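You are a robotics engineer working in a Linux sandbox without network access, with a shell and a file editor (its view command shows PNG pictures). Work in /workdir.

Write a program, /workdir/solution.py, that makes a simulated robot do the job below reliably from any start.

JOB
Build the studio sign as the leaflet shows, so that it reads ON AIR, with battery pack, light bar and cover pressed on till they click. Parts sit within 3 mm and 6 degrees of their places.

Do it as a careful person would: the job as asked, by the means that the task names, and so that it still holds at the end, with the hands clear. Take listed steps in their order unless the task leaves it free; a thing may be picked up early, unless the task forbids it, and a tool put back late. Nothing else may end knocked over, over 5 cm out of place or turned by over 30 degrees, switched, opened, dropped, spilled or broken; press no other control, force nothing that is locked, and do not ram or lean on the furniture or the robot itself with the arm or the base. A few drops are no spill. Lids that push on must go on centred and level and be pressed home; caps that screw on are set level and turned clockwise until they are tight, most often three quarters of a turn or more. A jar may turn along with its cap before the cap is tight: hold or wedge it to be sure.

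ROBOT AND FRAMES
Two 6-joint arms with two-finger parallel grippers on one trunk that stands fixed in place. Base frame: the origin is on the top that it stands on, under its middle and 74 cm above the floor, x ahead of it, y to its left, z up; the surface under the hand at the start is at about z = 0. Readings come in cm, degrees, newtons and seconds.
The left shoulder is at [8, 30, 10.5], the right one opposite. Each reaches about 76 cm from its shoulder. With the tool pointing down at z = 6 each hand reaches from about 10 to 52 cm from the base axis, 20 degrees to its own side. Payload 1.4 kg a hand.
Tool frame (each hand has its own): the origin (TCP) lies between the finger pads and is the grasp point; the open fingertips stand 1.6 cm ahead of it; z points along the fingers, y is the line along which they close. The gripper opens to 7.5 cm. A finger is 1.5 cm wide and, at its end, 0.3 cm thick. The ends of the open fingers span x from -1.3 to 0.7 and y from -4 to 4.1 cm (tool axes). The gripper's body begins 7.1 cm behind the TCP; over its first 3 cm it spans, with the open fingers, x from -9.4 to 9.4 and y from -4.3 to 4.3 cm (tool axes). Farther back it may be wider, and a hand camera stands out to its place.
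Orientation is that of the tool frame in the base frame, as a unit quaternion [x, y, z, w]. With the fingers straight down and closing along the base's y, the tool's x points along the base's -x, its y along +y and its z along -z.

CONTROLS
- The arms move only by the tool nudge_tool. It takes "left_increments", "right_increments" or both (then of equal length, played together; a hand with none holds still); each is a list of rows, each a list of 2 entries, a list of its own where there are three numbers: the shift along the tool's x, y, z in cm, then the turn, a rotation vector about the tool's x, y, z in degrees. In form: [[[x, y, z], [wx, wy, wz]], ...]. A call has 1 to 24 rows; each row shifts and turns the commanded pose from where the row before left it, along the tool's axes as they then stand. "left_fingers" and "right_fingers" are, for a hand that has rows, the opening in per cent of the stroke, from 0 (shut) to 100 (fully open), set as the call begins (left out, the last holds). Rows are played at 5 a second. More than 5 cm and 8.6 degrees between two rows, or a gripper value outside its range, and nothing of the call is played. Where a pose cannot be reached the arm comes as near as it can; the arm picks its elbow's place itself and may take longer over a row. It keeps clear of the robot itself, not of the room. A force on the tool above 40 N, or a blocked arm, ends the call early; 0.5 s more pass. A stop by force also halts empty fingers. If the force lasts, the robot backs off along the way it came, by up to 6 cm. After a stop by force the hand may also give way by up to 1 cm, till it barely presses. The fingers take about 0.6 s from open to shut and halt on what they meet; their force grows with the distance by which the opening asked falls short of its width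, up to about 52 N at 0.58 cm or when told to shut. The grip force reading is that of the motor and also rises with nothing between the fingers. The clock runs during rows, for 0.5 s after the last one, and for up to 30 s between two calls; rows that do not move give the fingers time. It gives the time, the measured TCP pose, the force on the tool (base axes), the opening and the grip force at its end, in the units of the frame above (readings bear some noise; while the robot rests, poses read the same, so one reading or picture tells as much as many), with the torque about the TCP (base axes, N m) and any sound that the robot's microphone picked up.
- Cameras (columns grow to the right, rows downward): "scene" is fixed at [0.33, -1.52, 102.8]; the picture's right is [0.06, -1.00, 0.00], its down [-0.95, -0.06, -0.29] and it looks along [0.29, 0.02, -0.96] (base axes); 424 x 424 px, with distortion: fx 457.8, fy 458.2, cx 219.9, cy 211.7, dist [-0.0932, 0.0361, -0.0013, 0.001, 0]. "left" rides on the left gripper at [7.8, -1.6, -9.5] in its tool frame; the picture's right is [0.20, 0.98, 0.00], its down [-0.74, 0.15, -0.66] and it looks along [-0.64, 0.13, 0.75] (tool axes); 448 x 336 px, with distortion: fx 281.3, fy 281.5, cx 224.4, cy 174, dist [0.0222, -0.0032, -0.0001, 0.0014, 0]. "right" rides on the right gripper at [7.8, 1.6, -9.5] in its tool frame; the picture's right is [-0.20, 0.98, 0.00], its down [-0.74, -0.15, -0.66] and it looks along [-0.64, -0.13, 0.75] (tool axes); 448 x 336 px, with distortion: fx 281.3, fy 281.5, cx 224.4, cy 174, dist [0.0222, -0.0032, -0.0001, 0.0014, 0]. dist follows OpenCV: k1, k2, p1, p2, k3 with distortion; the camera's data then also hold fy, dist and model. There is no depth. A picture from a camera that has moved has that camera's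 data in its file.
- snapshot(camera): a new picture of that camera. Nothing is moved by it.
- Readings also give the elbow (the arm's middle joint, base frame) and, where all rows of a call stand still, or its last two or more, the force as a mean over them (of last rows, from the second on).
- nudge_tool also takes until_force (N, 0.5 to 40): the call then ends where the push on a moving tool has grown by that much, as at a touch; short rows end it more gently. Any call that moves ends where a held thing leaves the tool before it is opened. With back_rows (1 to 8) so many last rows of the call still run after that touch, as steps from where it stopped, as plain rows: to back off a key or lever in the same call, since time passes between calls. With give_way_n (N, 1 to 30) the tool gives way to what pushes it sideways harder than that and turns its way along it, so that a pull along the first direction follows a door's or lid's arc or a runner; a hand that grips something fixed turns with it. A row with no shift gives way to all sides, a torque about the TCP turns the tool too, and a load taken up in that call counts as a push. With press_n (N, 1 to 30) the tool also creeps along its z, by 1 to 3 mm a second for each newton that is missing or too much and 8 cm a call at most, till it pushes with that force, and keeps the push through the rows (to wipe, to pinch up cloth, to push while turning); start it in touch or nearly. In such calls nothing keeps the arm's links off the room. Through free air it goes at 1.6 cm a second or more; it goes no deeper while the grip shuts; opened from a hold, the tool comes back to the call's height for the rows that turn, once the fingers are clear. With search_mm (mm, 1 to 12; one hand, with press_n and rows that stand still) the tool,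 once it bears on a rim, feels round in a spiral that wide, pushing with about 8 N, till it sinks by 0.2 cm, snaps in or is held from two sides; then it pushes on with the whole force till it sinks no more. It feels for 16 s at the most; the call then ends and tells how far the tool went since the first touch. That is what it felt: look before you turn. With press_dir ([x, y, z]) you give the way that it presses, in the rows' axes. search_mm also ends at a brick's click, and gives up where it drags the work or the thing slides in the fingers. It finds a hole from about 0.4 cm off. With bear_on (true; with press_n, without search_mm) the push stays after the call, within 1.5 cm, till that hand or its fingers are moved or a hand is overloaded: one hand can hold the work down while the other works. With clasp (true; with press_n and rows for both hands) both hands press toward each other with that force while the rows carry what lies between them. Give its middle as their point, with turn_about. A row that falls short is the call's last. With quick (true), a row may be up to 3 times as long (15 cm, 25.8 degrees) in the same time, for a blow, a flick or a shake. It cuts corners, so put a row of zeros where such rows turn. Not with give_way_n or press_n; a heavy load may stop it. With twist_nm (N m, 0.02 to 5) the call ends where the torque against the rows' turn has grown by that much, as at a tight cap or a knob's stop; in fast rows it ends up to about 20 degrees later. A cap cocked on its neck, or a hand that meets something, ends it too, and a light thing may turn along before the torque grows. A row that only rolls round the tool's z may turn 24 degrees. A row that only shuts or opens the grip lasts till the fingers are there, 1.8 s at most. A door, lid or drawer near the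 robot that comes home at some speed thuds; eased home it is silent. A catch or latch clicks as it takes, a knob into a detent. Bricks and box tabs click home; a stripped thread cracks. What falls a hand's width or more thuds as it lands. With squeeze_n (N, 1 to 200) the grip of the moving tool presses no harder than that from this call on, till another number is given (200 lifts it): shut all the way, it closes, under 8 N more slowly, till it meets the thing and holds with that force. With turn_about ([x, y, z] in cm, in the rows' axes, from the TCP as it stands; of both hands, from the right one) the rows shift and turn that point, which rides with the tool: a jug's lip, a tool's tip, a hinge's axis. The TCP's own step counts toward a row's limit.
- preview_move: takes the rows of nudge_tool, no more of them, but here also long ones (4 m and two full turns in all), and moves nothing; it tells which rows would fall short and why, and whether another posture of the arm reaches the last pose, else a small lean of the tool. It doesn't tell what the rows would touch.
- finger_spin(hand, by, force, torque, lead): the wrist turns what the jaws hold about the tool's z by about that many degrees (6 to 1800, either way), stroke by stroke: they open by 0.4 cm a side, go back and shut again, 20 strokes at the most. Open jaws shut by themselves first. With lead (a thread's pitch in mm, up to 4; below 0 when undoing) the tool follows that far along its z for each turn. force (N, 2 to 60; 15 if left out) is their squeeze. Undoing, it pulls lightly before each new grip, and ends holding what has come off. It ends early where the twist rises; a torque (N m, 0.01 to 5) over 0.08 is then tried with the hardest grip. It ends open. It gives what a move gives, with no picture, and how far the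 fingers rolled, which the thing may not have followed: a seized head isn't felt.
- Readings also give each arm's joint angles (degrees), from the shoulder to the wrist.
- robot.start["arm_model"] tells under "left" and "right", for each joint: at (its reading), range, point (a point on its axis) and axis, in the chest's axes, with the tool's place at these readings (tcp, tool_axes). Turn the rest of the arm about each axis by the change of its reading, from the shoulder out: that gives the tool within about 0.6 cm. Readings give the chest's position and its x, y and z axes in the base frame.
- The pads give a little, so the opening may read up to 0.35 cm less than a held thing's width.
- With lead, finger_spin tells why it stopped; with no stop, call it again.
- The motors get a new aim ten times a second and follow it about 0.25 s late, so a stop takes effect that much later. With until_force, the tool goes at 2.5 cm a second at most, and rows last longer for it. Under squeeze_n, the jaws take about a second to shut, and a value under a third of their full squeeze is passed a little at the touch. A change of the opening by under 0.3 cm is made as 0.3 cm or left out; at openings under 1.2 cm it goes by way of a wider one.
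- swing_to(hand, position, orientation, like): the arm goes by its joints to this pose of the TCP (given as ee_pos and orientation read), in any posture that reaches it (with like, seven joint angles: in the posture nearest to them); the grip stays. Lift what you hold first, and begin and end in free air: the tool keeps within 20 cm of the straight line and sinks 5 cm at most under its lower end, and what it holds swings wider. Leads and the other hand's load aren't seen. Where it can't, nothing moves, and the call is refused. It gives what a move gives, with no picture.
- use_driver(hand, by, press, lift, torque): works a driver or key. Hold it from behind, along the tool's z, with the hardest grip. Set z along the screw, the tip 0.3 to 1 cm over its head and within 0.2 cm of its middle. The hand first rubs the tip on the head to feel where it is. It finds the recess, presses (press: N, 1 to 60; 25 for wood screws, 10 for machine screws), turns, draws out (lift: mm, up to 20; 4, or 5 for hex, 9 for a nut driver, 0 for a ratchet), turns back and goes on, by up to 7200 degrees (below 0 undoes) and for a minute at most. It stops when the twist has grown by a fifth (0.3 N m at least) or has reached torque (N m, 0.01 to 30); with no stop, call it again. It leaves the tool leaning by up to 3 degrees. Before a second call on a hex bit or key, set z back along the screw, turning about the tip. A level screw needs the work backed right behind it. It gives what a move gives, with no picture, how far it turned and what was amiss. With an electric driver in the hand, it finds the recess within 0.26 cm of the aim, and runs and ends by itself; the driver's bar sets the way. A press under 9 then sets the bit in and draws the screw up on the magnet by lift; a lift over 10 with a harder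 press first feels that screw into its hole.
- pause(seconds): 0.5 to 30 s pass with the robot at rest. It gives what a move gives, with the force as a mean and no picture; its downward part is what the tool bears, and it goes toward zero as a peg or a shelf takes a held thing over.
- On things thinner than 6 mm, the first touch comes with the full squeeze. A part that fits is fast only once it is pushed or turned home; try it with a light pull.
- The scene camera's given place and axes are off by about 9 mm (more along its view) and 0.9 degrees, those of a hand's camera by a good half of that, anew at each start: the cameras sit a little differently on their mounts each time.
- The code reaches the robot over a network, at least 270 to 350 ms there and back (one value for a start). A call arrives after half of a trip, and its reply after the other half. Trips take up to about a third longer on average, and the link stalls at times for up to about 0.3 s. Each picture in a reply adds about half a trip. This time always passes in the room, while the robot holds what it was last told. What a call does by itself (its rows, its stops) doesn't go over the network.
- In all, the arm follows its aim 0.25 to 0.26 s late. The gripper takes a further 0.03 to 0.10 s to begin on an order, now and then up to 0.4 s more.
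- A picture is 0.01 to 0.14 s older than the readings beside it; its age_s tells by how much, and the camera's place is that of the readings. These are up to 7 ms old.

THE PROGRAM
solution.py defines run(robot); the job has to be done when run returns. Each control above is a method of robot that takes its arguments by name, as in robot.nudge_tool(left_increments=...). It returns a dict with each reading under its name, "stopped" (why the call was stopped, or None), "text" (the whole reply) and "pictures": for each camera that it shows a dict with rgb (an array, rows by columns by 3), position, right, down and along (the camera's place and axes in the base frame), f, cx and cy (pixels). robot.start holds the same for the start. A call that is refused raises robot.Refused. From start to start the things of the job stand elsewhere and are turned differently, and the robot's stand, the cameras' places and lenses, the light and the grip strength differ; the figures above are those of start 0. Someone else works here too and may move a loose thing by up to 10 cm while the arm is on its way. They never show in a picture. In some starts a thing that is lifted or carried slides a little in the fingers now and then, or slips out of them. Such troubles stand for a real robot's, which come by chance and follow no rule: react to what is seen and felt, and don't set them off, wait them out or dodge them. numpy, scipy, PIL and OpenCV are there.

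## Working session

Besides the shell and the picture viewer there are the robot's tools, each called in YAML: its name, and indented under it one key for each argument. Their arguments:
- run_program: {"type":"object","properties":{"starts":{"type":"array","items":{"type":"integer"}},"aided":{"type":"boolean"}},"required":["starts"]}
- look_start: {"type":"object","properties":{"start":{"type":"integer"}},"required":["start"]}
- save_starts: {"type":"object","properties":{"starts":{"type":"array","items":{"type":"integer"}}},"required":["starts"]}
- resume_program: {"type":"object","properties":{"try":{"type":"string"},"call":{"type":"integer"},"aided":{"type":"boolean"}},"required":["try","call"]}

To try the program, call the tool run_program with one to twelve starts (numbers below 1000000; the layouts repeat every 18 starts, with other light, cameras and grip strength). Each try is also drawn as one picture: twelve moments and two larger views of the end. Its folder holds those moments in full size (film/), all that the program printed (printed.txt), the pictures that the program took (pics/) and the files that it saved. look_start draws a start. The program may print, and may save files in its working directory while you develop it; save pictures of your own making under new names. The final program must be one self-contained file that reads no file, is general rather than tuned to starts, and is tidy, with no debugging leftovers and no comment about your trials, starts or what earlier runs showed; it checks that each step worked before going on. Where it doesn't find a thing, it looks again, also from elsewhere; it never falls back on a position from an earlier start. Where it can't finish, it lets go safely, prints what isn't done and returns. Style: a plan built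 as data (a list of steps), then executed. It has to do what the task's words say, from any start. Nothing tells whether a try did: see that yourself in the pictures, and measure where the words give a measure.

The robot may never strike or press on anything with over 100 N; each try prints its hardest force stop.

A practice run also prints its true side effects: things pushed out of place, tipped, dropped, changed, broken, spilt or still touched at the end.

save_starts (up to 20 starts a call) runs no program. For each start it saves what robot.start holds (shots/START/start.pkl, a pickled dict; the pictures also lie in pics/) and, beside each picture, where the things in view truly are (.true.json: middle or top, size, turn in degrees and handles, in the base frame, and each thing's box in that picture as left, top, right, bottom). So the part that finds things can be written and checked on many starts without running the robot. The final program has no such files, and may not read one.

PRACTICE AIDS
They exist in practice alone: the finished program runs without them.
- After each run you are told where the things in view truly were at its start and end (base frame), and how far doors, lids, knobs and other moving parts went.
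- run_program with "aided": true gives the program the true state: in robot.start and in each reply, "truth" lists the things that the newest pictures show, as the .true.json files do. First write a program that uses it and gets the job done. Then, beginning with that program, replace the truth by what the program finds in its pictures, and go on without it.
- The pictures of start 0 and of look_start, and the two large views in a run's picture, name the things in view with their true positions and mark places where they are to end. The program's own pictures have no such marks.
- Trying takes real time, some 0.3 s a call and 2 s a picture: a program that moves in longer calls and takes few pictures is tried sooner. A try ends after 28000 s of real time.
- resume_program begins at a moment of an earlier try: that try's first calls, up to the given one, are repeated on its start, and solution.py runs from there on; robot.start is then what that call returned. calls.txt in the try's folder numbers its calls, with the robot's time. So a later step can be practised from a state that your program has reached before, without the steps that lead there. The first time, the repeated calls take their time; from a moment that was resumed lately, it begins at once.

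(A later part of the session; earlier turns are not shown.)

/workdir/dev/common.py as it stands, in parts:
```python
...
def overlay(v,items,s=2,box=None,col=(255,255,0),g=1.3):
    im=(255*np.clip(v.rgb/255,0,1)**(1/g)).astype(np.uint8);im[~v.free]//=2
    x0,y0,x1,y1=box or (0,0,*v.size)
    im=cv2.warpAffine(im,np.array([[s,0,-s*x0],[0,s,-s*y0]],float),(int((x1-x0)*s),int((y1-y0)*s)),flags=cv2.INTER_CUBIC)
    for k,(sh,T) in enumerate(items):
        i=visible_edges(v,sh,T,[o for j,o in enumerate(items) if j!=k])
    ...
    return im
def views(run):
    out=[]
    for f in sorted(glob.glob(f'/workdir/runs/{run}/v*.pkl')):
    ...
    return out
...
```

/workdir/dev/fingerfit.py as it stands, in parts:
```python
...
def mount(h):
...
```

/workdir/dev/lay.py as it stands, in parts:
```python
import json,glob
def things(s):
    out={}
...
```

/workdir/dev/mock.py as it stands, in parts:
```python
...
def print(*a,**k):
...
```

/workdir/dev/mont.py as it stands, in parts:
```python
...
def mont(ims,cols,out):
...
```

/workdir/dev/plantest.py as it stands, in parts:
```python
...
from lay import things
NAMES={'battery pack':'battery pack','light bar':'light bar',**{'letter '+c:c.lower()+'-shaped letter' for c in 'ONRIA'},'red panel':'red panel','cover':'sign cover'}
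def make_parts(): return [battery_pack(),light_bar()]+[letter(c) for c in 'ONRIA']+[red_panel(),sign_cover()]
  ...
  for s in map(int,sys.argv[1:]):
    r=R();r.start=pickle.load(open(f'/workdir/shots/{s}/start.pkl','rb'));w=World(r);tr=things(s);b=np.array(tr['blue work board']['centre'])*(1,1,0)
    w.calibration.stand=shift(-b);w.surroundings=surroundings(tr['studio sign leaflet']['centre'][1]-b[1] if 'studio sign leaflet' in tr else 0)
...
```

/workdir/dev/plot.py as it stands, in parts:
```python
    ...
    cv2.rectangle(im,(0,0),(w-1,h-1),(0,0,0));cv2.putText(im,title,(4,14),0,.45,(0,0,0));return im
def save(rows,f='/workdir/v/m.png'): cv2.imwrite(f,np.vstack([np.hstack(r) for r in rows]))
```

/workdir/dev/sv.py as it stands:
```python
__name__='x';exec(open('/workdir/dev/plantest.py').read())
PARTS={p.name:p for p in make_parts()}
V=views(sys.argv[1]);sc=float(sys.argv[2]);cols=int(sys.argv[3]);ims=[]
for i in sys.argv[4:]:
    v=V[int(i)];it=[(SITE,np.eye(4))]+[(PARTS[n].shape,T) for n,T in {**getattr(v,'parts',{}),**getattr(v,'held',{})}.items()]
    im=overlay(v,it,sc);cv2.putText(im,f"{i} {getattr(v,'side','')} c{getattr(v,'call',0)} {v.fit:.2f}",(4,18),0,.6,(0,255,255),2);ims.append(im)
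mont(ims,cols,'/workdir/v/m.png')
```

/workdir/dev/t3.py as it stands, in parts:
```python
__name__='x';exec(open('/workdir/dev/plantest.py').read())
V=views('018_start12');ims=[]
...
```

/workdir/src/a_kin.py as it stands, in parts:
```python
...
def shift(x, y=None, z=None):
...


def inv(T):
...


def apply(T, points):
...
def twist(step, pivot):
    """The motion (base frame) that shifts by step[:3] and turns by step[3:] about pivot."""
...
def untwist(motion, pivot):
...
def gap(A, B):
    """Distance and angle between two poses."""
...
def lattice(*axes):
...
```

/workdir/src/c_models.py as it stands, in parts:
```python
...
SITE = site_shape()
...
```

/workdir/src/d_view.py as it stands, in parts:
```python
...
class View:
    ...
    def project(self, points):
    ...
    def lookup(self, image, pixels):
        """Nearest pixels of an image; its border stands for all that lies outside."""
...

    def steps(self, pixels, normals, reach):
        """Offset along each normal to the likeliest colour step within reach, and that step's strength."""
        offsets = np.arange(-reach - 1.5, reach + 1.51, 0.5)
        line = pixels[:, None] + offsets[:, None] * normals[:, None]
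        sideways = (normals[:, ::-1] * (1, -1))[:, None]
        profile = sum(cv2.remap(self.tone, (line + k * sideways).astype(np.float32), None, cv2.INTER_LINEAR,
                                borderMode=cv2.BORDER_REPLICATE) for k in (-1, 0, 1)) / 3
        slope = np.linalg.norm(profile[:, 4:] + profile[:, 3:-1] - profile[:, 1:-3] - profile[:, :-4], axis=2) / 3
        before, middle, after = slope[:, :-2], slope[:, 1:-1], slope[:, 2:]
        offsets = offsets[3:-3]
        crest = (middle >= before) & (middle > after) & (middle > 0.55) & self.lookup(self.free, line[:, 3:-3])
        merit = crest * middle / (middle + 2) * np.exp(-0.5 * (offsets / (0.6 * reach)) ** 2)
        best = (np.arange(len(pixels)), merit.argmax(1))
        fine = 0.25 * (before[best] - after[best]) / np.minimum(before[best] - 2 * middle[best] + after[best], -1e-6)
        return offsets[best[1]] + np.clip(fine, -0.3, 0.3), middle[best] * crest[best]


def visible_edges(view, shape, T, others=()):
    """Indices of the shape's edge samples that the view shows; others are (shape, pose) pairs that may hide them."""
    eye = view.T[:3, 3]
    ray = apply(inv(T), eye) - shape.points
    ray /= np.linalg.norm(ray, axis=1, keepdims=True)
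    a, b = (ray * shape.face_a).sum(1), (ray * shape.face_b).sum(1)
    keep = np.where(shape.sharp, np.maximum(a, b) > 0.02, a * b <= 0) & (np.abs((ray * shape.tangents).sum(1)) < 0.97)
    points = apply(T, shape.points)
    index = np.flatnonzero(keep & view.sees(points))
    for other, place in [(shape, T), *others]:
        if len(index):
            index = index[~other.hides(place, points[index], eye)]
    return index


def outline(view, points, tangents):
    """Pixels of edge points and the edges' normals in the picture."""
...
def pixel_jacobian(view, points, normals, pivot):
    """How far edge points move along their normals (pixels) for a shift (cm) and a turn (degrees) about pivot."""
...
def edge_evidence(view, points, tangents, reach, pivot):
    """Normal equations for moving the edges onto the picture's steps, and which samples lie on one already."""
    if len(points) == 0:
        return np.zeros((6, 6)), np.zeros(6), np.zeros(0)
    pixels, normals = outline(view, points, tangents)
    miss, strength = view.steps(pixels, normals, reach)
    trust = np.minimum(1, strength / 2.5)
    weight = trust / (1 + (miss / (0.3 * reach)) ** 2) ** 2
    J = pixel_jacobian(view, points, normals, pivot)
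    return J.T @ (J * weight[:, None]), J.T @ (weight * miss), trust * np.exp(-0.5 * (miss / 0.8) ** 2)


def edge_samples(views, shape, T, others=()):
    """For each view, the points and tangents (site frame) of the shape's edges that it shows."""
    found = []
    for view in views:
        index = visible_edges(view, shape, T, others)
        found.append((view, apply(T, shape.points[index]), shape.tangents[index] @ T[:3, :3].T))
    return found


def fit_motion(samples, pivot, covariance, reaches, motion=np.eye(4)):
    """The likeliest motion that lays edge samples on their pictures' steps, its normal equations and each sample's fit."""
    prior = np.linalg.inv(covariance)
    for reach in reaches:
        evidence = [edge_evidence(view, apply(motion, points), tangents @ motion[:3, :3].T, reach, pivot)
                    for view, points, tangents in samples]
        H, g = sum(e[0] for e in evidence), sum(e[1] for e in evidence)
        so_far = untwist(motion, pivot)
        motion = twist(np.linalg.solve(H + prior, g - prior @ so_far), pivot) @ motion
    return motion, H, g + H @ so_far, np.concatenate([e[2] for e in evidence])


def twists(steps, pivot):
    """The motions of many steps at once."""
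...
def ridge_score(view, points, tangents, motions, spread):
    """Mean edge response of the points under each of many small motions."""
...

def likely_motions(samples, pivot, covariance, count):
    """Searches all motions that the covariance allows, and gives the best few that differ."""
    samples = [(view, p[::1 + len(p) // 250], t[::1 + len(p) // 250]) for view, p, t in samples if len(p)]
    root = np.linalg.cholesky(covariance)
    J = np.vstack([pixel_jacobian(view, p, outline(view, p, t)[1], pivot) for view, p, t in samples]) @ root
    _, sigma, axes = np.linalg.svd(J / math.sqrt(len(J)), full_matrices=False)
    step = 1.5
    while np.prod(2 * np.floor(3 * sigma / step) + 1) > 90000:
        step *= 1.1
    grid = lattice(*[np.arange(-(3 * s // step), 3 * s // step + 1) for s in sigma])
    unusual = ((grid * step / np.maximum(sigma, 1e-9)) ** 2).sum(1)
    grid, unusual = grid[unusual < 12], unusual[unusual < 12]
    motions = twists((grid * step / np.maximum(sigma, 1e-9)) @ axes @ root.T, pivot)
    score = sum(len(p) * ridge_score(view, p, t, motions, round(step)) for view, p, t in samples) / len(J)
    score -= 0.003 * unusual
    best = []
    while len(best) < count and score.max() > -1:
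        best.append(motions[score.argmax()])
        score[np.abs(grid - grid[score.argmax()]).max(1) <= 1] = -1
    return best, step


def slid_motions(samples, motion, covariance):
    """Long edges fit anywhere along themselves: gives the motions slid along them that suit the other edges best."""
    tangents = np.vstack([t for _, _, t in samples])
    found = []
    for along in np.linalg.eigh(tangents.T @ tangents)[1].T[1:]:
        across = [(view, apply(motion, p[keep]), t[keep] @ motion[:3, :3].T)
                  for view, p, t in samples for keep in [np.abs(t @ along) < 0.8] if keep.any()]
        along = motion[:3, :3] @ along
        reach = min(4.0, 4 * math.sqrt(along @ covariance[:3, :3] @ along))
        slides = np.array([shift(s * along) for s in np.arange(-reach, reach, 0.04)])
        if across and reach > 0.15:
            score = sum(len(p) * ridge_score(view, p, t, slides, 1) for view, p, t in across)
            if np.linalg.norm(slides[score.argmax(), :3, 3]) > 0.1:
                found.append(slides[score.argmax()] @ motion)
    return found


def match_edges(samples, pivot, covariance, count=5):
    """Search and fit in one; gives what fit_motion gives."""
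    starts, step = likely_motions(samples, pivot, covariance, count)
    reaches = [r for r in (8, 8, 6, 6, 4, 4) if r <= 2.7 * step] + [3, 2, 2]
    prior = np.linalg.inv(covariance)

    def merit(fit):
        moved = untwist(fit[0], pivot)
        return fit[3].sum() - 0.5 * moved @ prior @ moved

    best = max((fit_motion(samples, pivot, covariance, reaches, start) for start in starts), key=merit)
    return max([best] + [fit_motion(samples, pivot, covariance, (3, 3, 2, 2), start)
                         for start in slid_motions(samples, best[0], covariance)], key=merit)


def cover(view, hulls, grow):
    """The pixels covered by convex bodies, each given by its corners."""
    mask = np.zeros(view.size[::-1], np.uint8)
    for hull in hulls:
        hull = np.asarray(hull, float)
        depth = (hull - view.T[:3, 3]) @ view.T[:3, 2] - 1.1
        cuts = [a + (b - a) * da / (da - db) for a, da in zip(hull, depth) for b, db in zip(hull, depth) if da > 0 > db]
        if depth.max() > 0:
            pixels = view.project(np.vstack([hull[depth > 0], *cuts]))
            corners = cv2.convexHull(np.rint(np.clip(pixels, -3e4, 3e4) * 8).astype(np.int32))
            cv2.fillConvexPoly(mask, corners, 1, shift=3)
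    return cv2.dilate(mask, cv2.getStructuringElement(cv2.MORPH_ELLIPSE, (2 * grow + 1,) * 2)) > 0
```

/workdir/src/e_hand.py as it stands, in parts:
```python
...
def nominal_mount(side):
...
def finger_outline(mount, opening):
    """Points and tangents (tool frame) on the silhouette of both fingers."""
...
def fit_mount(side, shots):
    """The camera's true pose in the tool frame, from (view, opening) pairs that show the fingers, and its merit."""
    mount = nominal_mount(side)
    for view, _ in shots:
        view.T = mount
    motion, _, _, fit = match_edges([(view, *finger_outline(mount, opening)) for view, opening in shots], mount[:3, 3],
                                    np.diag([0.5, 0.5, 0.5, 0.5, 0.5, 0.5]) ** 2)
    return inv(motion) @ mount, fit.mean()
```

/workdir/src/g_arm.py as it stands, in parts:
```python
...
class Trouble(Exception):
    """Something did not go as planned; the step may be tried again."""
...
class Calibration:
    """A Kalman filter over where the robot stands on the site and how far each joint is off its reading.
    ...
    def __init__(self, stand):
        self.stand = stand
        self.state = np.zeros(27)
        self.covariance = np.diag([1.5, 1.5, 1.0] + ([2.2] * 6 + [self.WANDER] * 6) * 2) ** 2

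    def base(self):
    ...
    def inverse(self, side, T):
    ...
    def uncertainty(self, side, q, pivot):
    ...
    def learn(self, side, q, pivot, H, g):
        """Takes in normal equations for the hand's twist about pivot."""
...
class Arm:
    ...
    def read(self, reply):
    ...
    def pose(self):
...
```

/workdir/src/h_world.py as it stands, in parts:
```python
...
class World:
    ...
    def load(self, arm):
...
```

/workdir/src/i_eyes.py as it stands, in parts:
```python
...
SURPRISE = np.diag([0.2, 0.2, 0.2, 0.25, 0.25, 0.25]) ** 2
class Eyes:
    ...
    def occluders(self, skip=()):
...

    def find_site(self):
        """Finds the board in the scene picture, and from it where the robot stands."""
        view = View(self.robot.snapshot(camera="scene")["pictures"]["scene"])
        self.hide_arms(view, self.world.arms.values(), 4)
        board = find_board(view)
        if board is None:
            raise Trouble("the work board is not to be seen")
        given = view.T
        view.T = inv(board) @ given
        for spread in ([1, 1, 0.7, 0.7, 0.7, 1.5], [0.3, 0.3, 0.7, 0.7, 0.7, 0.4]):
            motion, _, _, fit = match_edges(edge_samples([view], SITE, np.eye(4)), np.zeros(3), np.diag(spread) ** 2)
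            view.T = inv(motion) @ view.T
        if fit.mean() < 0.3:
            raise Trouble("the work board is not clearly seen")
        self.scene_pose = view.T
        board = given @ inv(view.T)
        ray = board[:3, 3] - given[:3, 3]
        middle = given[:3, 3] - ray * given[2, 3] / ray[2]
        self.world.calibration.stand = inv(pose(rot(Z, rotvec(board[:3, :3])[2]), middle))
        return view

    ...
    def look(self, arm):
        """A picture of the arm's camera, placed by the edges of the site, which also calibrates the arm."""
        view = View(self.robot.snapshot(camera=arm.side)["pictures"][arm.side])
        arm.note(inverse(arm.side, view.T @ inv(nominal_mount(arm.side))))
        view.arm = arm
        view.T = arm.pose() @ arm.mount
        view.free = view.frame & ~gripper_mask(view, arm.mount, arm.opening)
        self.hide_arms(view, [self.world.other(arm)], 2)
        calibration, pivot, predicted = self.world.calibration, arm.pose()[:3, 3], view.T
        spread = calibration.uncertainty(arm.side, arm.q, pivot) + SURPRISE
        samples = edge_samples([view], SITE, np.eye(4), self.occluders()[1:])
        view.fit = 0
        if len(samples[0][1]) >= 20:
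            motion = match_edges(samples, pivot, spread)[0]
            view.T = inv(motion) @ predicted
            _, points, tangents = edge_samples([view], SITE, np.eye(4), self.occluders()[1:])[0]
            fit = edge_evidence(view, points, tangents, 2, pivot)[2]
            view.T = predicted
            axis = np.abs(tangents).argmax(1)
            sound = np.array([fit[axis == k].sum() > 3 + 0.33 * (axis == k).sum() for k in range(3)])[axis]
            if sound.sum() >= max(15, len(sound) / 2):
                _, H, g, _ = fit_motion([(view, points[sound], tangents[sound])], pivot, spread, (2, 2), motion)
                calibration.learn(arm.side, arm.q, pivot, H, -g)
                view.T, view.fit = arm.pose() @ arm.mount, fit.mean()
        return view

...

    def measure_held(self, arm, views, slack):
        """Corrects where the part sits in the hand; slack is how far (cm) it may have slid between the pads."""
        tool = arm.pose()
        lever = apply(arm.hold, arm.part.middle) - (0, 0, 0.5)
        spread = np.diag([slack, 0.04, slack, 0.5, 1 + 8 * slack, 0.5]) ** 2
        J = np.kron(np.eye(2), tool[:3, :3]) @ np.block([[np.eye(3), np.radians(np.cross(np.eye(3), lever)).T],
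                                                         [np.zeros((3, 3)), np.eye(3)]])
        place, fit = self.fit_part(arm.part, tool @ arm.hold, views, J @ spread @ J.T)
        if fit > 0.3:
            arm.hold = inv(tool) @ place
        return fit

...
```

```bash
cd /workdir && python3 - <<'EOF'
import re
p='src/d_view.py';s=open(p).read()
old=s[s.index('def edge_samples('):s.index('def fit_motion(')]
new='''def edge_samples(views, shape, T, others=(), motion=np.eye(4)):
    """For each view, the points and tangents of the edges (shape at T) that it shows once the shape has made the motion."""
    found = []
    for view in views:
        index = visible_edges(view, shape, motion @ T, others)
        found.append((view, apply(T, shape.points[index]), shape.tangents[index] @ T[:3, :3].T))
    return found


def moved(samples, motion):
    return [(view, apply(motion, points), tangents @ motion[:3, :3].T) for view, points, tangents in samples]


'''
s=s.replace(old,new)
s=s.replace('''        evidence = [edge_evidence(view, apply(motion, points), tangents @ motion[:3, :3].T, reach, pivot)
                    for view, points, tangents in samples]
''','''        evidence = [edge_evidence(*sample, reach, pivot) for sample in moved(samples, motion)]
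''')
old=s[s.index('def likely_motions('):s.index('def slid_motions(')]
new='''def likely_motions(samples, pivot, covariance, pixels):
    """Searches the motions that the covariance allows, up to about so many pixels; gives the best few and the grid's step."""
    samples = [(view, p[::1 + len(p) // 250], t[::1 + len(p) // 250]) for view, p, t in samples if len(p)]
    root = np.linalg.cholesky(covariance)
    J = np.vstack([pixel_jacobian(view, p, outline(view, p, t)[1], pivot) for view, p, t in samples]) @ root
    _, sigma, axes = np.linalg.svd(J / math.sqrt(len(J)), full_matrices=False)
    sigma = np.maximum(sigma, 1e-9)
    reach = np.minimum(3.4 * sigma, pixels)
    step = 1.5
    while np.prod(2 * (reach // step) + 1) > 160000:
        step *= 1.1
    grid = lattice(*[np.arange(-(r // step), r // step + 1) for r in reach])
    grid = grid[np.linalg.norm(grid * step / reach, axis=1) <= 1]
    motions = twists((grid * step / sigma) @ axes @ root.T, pivot)
    score = sum(len(p) * ridge_score(view, p, t, motions, round(step)) for view, p, t in samples) / len(J)
    score -= 0.003 * ((grid * step / sigma) ** 2).sum(1)
    best = []
    while len(best) < 4 + step and score.max() > -1:
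        best.append(motions[score.argmax()])
        score[np.abs(grid - grid[score.argmax()]).max(1) <= 1] = -1
    return best, step


'''
s=s.replace(old,new)
old=s[s.index('def match_edges('):s.index('def cover(')]
new='''def match_edges(sampler, pivot, covariance):
    """The motion that best lays a model on its pictures, and the samples with their fit (0 to 1).

    The sampler gives the edges that show after a motion. A coarse search is followed by finer ones round its result.
    """
    prior = np.linalg.inv(covariance)

    def merit(fit):
        step = untwist(fit[0], pivot)
        return fit[3].sum() - 0.5 * step @ prior @ step

    motion, samples = np.eye(4), sampler(np.eye(4))
    for pixels in (200, 14, 10, 10, 10):
        if sum(len(points) for _, points, _ in samples) < 12:
            return motion, samples, np.zeros(1)
        starts, step = likely_motions(moved(samples, motion), pivot, covariance, pixels)
        reaches = [r for r in (8, 8, 6, 6, 4, 4) if r <= 2.7 * step] + [3, 2, 2]
        stay = fit_motion(samples, pivot, covariance, (2, 2), motion)
        best = max([stay] + [fit_motion(samples, pivot, covariance, reaches, start @ motion) for start in starts], key=merit)
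        best = max([best] + [fit_motion(samples, pivot, covariance, (3, 3, 2, 2), start)
                             for start in slid_motions(samples, best[0], covariance)], key=merit)
        motion, samples = best[0], sampler(best[0])
        if merit(best) - merit(stay) < 0.015 * len(best[3]) and (pixels < 200 or step == 1.5):
            break
    motion, _, _, fit = fit_motion(samples, pivot, covariance, (2, 2), motion)
    return motion, samples, fit if len(fit) >= 12 else np.zeros(1)


'''
s=s.replace(old,new)
s=s.replace('''        across = [(view, apply(motion, p[keep]), t[keep] @ motion[:3, :3].T)
                  for view, p, t in samples for keep in [np.abs(t @ along) < 0.8] if keep.any()]
''','''        across = moved([(view, p[keep], t[keep]) for view, p, t in samples
                        for keep in [np.abs(t @ along) < 0.8] if keep.any()], motion)
''')
open(p,'w').write(s)

p='src/e_hand.py';s=open(p).read()
s=s.replace('''    motion, _, _, fit = match_edges([(view, *finger_outline(mount, opening)) for view, opening in shots], mount[:3, 3],
                                    np.diag([0.5, 0.5, 0.5, 0.5, 0.5, 0.5]) ** 2)
''','''    samples = [(view, *finger_outline(mount, opening)) for view, opening in shots]
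    motion, _, fit = match_edges(lambda _: samples, mount[:3, 3], 0.5 ** 2 * np.eye(6))
''')
open(p,'w').write(s)

p='src/i_eyes.py';s=open(p).read()
old=s[s.index('        for spread in ([1, 1, 0.7'):s.index('        if fit.mean() < 0.3:\n            raise Trouble("the work board is not clearly')]
s=s.replace(old,'''        motion, _, fit = self.match_site(view, np.zeros(3), np.diag([1, 1, 0.7, 0.7, 0.7, 1.5]) ** 2)
        view.T = inv(motion) @ view.T
''')
s=s.replace('''    def find_site(self):''','''    def match_site(self, view, pivot, covariance):
        others = self.occluders()[1:]
        return match_edges(lambda motion: edge_samples([view], SITE, np.eye(4), [(shape, motion @ T) for shape, T in others],
                                                       motion), pivot, covariance)

    def find_site(self):''')
old=s[s.index('        calibration, pivot, predicted ='):s.index('    def measure_held(')]
new='''        self.register(view)
        return view

    def register(self, view):
        """Learns from the site's edges in a view where its arm really is. A poor match calls for a wider search."""
        arm, calibration = view.arm, self.world.calibration
        pivot, doubt = arm.pose()[:3, 3], calibration.uncertainty(arm.side, arm.q, arm.pose()[:3, 3])
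        spread = doubt + SURPRISE
        motion, samples, fit = self.match_site(view, pivot, spread)
        view.fit = 0
        if len(fit) > 250 and fit.mean() < 0.6:
            wider = self.match_site(view, pivot, spread + 25 * SURPRISE)
            if wider[2].mean() > max(0.62, fit.mean() + 0.1):
                motion, samples, fit = wider
                spread = spread + 25 * SURPRISE
                calibration.forget(arm.side)
        if len(fit) < 20 or fit.mean() < (0.45 if np.trace(doubt[:3, :3]) < 1 else 0.62):
            return
        _, points, tangents = samples[0]
        axis = np.abs(tangents).argmax(1)
        sound = np.array([fit[axis == k].sum() > 3 + 0.33 * (axis == k).sum() for k in range(3)])[axis]
        if sound.sum() >= max(15, len(sound) / 2):
            _, H, g, _ = fit_motion([(view, points[sound], tangents[sound])], pivot, spread, (2, 2), motion)
            calibration.learn(arm.side, arm.q, pivot, H, -g)
            view.T, view.fit = arm.pose() @ arm.mount, fit.mean()

    def fit_part(self, part, place, views, covariance):
        """The pose near place that best suits the views, and how well it does (0 to 1)."""
        others = self.occluders([part])
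        motion, _, fit = match_edges(lambda motion: edge_samples(views, part.shape, place, others, motion),
                                     apply(place, part.middle), covariance)
        return motion @ place, fit.mean()

'''
s=s.replace(old,new)
open(p,'w').write(s)

p='src/g_arm.py';s=open(p).read()
s=s.replace('''        self.covariance = np.diag([1.5, 1.5, 1.0] + ([2.2] * 6 + [self.WANDER] * 6) * 2) ** 2
''','''        self.covariance = np.diag([1.2, 1.2, 1.0] + ([1.6, 1.0, 1.0, 2.7, 2.5, 2.7] + [self.WANDER] * 6) * 2) ** 2

    def forget(self, side):
        self.covariance[self.LASTING[side], self.LASTING[side]] += np.eye(6)
''')
open(p,'w').write(s)
EOF
cat > dev/regtest.py <<'EOF'
__name__='x';exec(open('/workdir/dev/plantest.py').read())
from lay import things
PARTS={p.name:p for p in make_parts()}
rng=np.random.default_rng(int(sys.argv[1]));bad=0;tot=0;t0=time.time()
for run in sys.argv[2:]:
    n=int(run.split('start')[1]);b=np.array(things(n%18)['blue work board']['centre'])*(1,1,0)
    for i,v in enumerate(views(run)[:4]):
        if not hasattr(v,'side'): continue
        others=[(PARTS[k].shape,T) for k,T in getattr(v,'parts',{}).items() if k in('red panel','cover')]
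        def match(pivot,cov): return match_edges(lambda m:edge_samples([v],SITE,np.eye(4),[(s,m@T) for s,T in others],m),pivot,cov)
        m,_,f=match(v.T[:3,3],np.diag([.7,.7,.7,1.5,1.5,1.5])**2);T0=inv(m)@v.T;f0=f.mean()
        c=Calibration(shift(-b));tool=T0@inv(nominal_mount(v.side));q=c.inverse(v.side,tool)
        if np.isnan(q).any(): continue
        cov=c.uncertainty(v.side,q,tool[:3,3])+SURPRISE;res=[]
        for k in range(4):
            v.T=twist(rng.multivariate_normal(np.zeros(6),cov),tool[:3,3])@T0
            m,_,f=match(tool[:3,3],cov);d,a=gap(inv(m)@v.T,T0);tot+=1
            if d>.3 or a>.6: bad+=1;res.append('BAD %.2f (%.1f %.1f)'%(f.mean(),d,a))
        if res or f0<.68: print(run,i,'%.2f'%f0,len(f),res,flush=True)
print(bad,'of',tot,'%.1f s each'%((time.time()-t0)/tot))
EOF
export OMP_NUM_THREADS=1 OPENBLAS_NUM_THREADS=1
(python3 dev/regtest.py 1 018_start1 018_start12 018_start3 018_start6 014_start14 > /tmp/r1 2>&1 &  python3 dev/regtest.py 2 017_start1 017_start12 017_start3 017_start6 013_start14 > /tmp/r2 2>&1; wait); cat /tmp/r1 /tmp/r2
```

```text
018_start1 3 0.81 866 ['BAD 0.77 (0.4 0.7)', 'BAD 0.66 (0.5 1.0)', 'BAD 0.68 (0.5 0.7)']
018_start12 0 0.80 848 ['BAD 0.66 (1.1 2.2)', 'BAD 0.66 (1.1 2.1)']
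018_start12 3 0.62 1002 ['BAD 0.83 (1.0 2.0)', 'BAD 0.83 (1.0 2.1)', 'BAD 0.83 (1.0 2.0)', 'BAD 0.62 (0.8 1.2)']
018_start3 1 0.67 1056 ['BAD 0.58 (1.2 1.5)', 'BAD 0.53 (1.1 2.5)']
018_start3 3 0.81 742 ['BAD 0.77 (0.3 0.5)']
018_start6 1 0.69 953 ['BAD 0.76 (0.5 0.7)', 'BAD 0.76 (0.5 0.7)']
018_start6 3 0.82 166 ['BAD 0.24 (5.6 8.0)', 'BAD 0.73 (0.8 1.5)']
014_start14 1 0.74 764 ['BAD 0.59 (1.0 2.2)']
014_start14 2 0.81 1163 ['BAD 0.66 (1.0 2.1)', 'BAD 0.67 (1.0 1.9)']
19 of 80 0.5 s each
017_start12 0 0.80 846 ['BAD 0.64 (1.3 2.8)']
017_start12 1 0.67 1075 ['BAD 0.63 (1.0 0.9)', 'BAD 0.74 (0.5 0.8)', 'BAD 0.65 (0.6 1.1)']
017_start3 1 0.68 1037 []
017_start3 3 0.79 798 ['BAD 0.69 (1.0 2.2)', 'BAD 0.77 (0.5 0.9)', 'BAD 0.77 (0.5 1.0)']
017_start6 1 0.76 959 ['BAD 0.69 (0.5 0.7)', 'BAD 0.68 (0.5 0.7)']
017_start6 2 0.74 998 ['BAD 0.66 (0.9 1.3)', 'BAD 0.68 (0.9 1.0)', 'BAD 0.62 (1.5 1.4)']
017_start6 3 0.85 171 ['BAD 0.73 (0.8 1.6)', 'BAD 0.77 (1.7 1.0)', 'BAD 0.24 (4.5 1.1)', 'BAD 0.73 (0.8 1.5)']
013_start14 0 0.82 811 ['BAD 0.64 (1.5 3.1)']
013_start14 1 0.73 768 ['BAD 0.59 (1.1 2.2)']
013_start14 3 0.78 779 ['BAD 0.76 (0.3 0.6)', 'BAD 0.76 (0.3 0.7)', 'BAD 0.76 (0.4 0.7)']
21 of 80 0.5 s each
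```

```bash
cd /workdir && cat > dev/t3.py <<'EOF'
__name__='x';exec(open('/workdir/dev/plantest.py').read())
PARTS={p.name:p for p in make_parts()};ims=[]
rng=np.random.default_rng(0)
for run,i in (('018_start12',0),('017_start6',2),('018_start1',3)):
    v=views(run)[i];T0=v.T.copy();others=[(PARTS[k].shape,T) for k,T in getattr(v,'parts',{}).items() if k in('red panel','cover')]
    def match(pivot,cov): return match_edges(lambda m:edge_samples([v],SITE,np.eye(4),[(s,m@T) for s,T in others],m),pivot,cov)
    R=[]
    for k in range(10):
        v.T=twist(rng.normal(size=6)*(1,1,1,2,2,2),T0[:3,3])@T0;m,_,f=match(T0[:3,3],np.diag([1,1,1,2,2,2.])**2);R.append((f.mean(),inv(m)@v.T))
    R.sort(key=lambda r:-r[0]);print(np.array([r[0] for r in R]))
    good=R[0][1];bad=next((r[1] for r in R if r[0]<R[0][0]-.08),R[-1][1])
    v.T=good;S=edge_samples([v],SITE,np.eye(4),others);_,p,t=S[0];px,n=outline(v,p,t)
    ims.append(overlay(v,[(SITE,np.eye(4))],1.2));sg=[ridge_score(v,p,t,np.eye(4)[None],s)[0] for s in (1,2,3,4)]
    v.T=bad;d=((v.project(p)-px)*n).sum(1);print('rms px',np.sqrt((d**2).mean()),np.percentile(np.abs(d),[50,75,90,99]),np.array(sg),np.array([ridge_score(v,p,t,np.eye(4)[None],s)[0] for s in (1,2,3,4)]))
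    ims.append(overlay(v,[(SITE,np.eye(4))],1.2))
mont(ims[::2]+ims[1::2],3,'/workdir/v/m.png')
EOF
python3 dev/t3.py
```

```text
[0.8  0.8  0.8  0.8  0.8  0.8  0.8  0.8  0.8  0.66]
rms px 1.7376360787945604 [0.43 1.14 2.71 7.09] [0.7  0.83 0.88 0.91] [0.62 0.8  0.86 0.9 ]
[0.74 0.74 0.74 0.74 0.73 0.71 0.68 0.68 0.64 0.63]
rms px 1.245368405864749 [0.41 0.88 2.68 3.15] [0.64 0.78 0.84 0.88] [0.57 0.74 0.82 0.87]
[0.81 0.81 0.78 0.78 0.78 0.77 0.77 0.72 0.67 0.67]
rms px 1.2803308285931918 [0.31 0.81 2.39 4.34] [0.72 0.84 0.87 0.9 ] [0.66 0.8  0.86 0.89]
```

View /workdir/v/m.png

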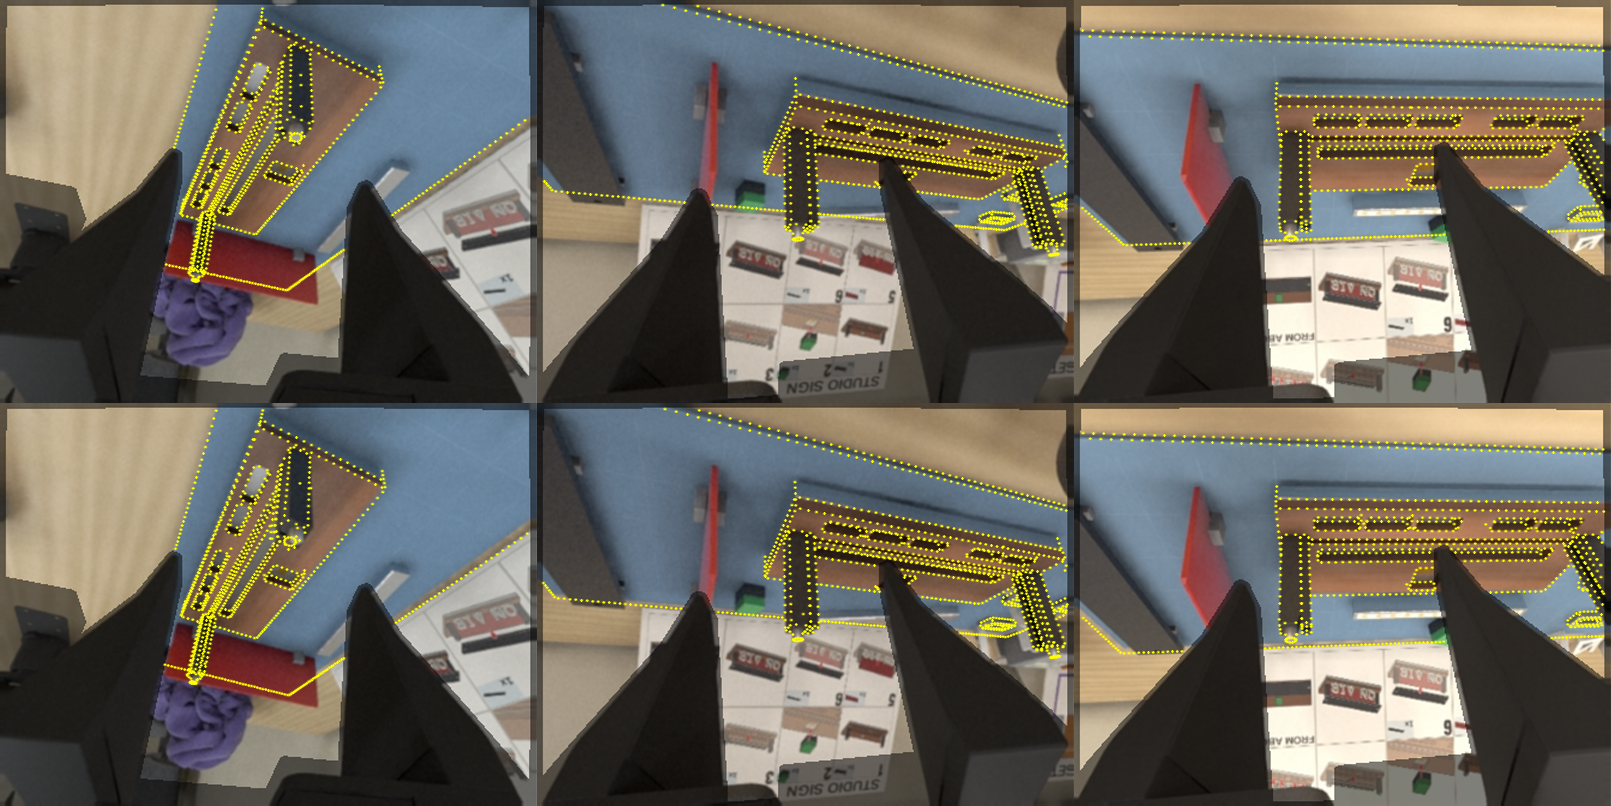

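```bash
cd /workdir && python3 - <<'EOF'
p='src/d_view.py';s=open(p).read()
old=s[s.index('    def steps(self'):s.index('def visible_edges(')]
new='''    def steps(self, pixels, normals, reach):
        """The colour steps along each normal, at every half pixel within reach: exact offset and trust (0 for none)."""
        offsets = np.arange(-reach - 1.5, reach + 1.51, 0.5)
        line = pixels[:, None] + offsets[:, None] * normals[:, None]
        sideways = (normals[:, ::-1] * (1, -1))[:, None]
        profile = sum(cv2.remap(self.tone, (line + k * sideways).astype(np.float32), None, cv2.INTER_LINEAR,
                                borderMode=cv2.BORDER_REPLICATE) for k in (-1, 0, 1)) / 3
        slope = np.linalg.norm(profile[:, 4:] + profile[:, 3:-1] - profile[:, 1:-3] - profile[:, :-4], axis=2) / 3
        before, middle, after = slope[:, :-2], slope[:, 1:-1], slope[:, 2:]
        crest = (middle >= before) & (middle > after) & (middle > 0.55) & self.lookup(self.free, line[:, 3:-3])
        fine = 0.25 * (before - after) / np.minimum(before - 2 * middle + after, -1e-6)
        return offsets[3:-3] + np.clip(fine, -0.3, 0.3), crest * middle


def likeliest_steps(offsets, strengths, expected, reach):
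    """For each expected offset, the likeliest step of every line: its offset and how far to trust it."""
    order = np.argsort(-strengths, axis=1)[:, :8]
    offsets, strengths = [np.take_along_axis(a, order, 1) for a in (offsets, strengths)]
    near = np.exp(-0.5 * ((offsets[:, None] - np.reshape(expected, (-1, 1))) / (0.6 * reach)) ** 2)
    best = (near * (strengths / (strengths + 2))[:, None]).argmax(2)
    return np.take_along_axis(offsets, best, 1), np.minimum(1, np.take_along_axis(strengths, best, 1) / 2.5)


def agreement(miss, trust):
    return trust * np.exp(-0.5 * (miss / 0.8) ** 2)


'''
s=s.replace(old,new).replace("exact offset and trust (0 for none)","exact offset and strength (0 for none)")
s=s.replace('''    miss, strength = view.steps(pixels, normals, reach)
    trust = np.minimum(1, strength / 2.5)
''','''    miss, trust = [a[:, 0] for a in likeliest_steps(*view.steps(pixels, normals, reach), 0, reach)]
''')
s=s.replace("trust * np.exp(-0.5 * (miss / 0.8) ** 2)\n\n\ndef edge_samples","agreement(miss, trust)\n\n\ndef edge_samples")
old=s[s.index('def match_edges('):s.index('def cover(')]
new='''def polished_motion(samples, pivot, covariance, motion, count=300, reach=12):
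    """Neighbouring edges offer many fits a pixel or two apart: runs a crowd of linear fits and gives the best."""
    lines = [(view, p, *outline(view, p, t)) for view, p, t in moved(samples, motion) if len(p)]
    J = np.vstack([pixel_jacobian(view, p, normals, pivot) for view, p, _, normals in lines])
    steps = [np.vstack(a) for a in zip(*[view.steps(pixels, normals, reach) for view, _, pixels, normals in lines])]
    offsets, trusts = [a.astype(np.float32).ravel() for a in likeliest_steps(*steps, np.arange(-reach, reach + 0.1, 0.5), 2)]
    middles = np.arange(len(J)) * (4 * reach + 1) + 2 * reach
    prior, so_far = np.linalg.inv(covariance), untwist(motion, pivot)
    crowd = np.vstack([np.random.default_rng(len(J)).multivariate_normal(
        np.zeros(6), np.linalg.inv(prior / 2 + J.T @ J / len(J) / pixels ** 2), count // 3) for pixels in (0.4, 0.8, 1.4)])
    J, outer = J.astype(np.float32), (J[:, :, None] * J[:, None]).reshape(-1, 36).astype(np.float32)
    for scale in (1.6, 1.3, 1.0, 0.8, 0.7, 0.7, None):
        slid = crowd.astype(np.float32) @ J.T
        index = middles + np.clip(np.rint(2 * slid), -2 * reach, 2 * reach).astype(np.intp)
        miss, trust, pull = offsets[index] - slid, trusts[index], (crowd + so_far) @ prior
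        if scale:
            weight = trust / (1 + (miss / scale) ** 2) ** 2
            crowd += np.linalg.solve((weight @ outer).reshape(-1, 6, 6) + prior, ((weight * miss) @ J - pull)[..., None])[..., 0]
    return twist(crowd[(agreement(miss, trust).sum(1) - 0.5 * (pull * (crowd + so_far)).sum(1)).argmax()], pivot) @ motion


def match_edges(sampler, pivot, covariance):
    """The motion that best lays a model on its pictures, and the samples with their fit (0 to 1).

    The sampler gives the edges that show after a motion. A coarse search is followed by finer ones round its result.
    """
    prior = np.linalg.inv(covariance)

    def merit(fit):
        step = untwist(fit[0], pivot)
        return fit[3].sum() - 0.5 * step @ prior @ step

    def fitted(starts, reaches):
        return [fit_motion(samples, pivot, covariance, reaches, start) for start in starts]

    motion, samples, coarse = np.eye(4), sampler(np.eye(4)), True
    for pixels in (200, 12, 12, 12, 12):
        if sum(len(points) for _, points, _ in samples) < 12:
            return motion, samples, np.zeros(1)
        best = stay = fitted([motion], (2, 2))[0]
        if coarse:
            starts, step = likely_motions(moved(samples, motion), pivot, covariance, pixels)
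            best = max([best] + fitted([start @ motion for start in starts],
                                       [r for r in (8, 8, 6, 6, 4, 4) if r <= 2.7 * step] + [3, 2, 2]), key=merit)
            coarse = step > 2.5
        best = max([best] + fitted(slid_motions(samples, best[0], covariance), (3, 3, 2, 2)), key=merit)
        best = max([best] + fitted([polished_motion(samples, pivot, covariance, best[0])], (2, 2)), key=merit)
        motion, samples = best[0], sampler(best[0])
        if merit(best) - merit(stay) < 0.01 * len(best[3]) and not coarse:
            break
    motion, _, _, fit = fitted([motion], (2, 2))[0]
    return motion, samples, fit if len(fit) >= 12 else np.zeros(1)


'''
s=s.replace(old,new)
open(p,'w').write(s)
EOF
export OMP_NUM_THREADS=1 OPENBLAS_NUM_THREADS=1
(python3 dev/regtest.py 1 018_start1 018_start12 018_start3 018_start6 014_start14 > /tmp/r1 2>&1 &  python3 dev/regtest.py 2 017_start1 017_start12 017_start3 017_start6 013_start14 > /tmp/r2 2>&1; wait); cat /tmp/r1 /tmp/r2
```

```text
018_start3 1 0.68 1013 []
018_start6 3 0.82 166 ['BAD 0.26 (5.6 9.1)']
1 of 80 0.4 s each
017_start3 1 0.68 1039 []
017_start6 3 0.84 157 ['BAD 0.24 (5.0 10.6)']
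1 of 80 0.4 s each
```

```bash
cd /workdir && python3 - <<'EOF'
import pickle,glob
for r in ('018_start1','018_start3','018_start6'):
    print(r,[(i,d['side'][0],d['call']) for i,d in enumerate(pickle.load(open(f,'rb')) for f in sorted(glob.glob(f'runs/{r}/v*.pkl'))) if 'red panel' in d['held']][:9])
EOF
```

```text
018_start1 [(17, 'r', 114), (18, 'l', 115), (19, 'r', 117), (20, 'l', 118), (21, 'r', 120), (22, 'l', 121), (23, 'r', 124), (24, 'l', 125), (25, 'r', 127)]
018_start3 [(22, 'r', 146), (23, 'l', 147), (24, 'r', 149), (25, 'l', 150), (26, 'r', 152), (27, 'l', 153)]
018_start6 [(19, 'r', 115), (20, 'l', 118), (21, 'l', 130), (22, 'l', 132), (23, 'l', 134), (24, 'l', 137), (25, 'l', 139), (26, 'l', 142), (27, 'l', 144)]
```

```bash
cd /workdir && python3 dev/sv.py 018_start1 1.7 2 21 22 && cp v/m.png v/a.png && python3 dev/sv.py 018_start3 1.7 2 24 25 && python3 -c "
import cv2,numpy as np
cv2.imwrite('v/m.png',np.vstack([cv2.imread('v/a.png'),cv2.imread('v/m.png')]))"
```

```text
(no output)
```

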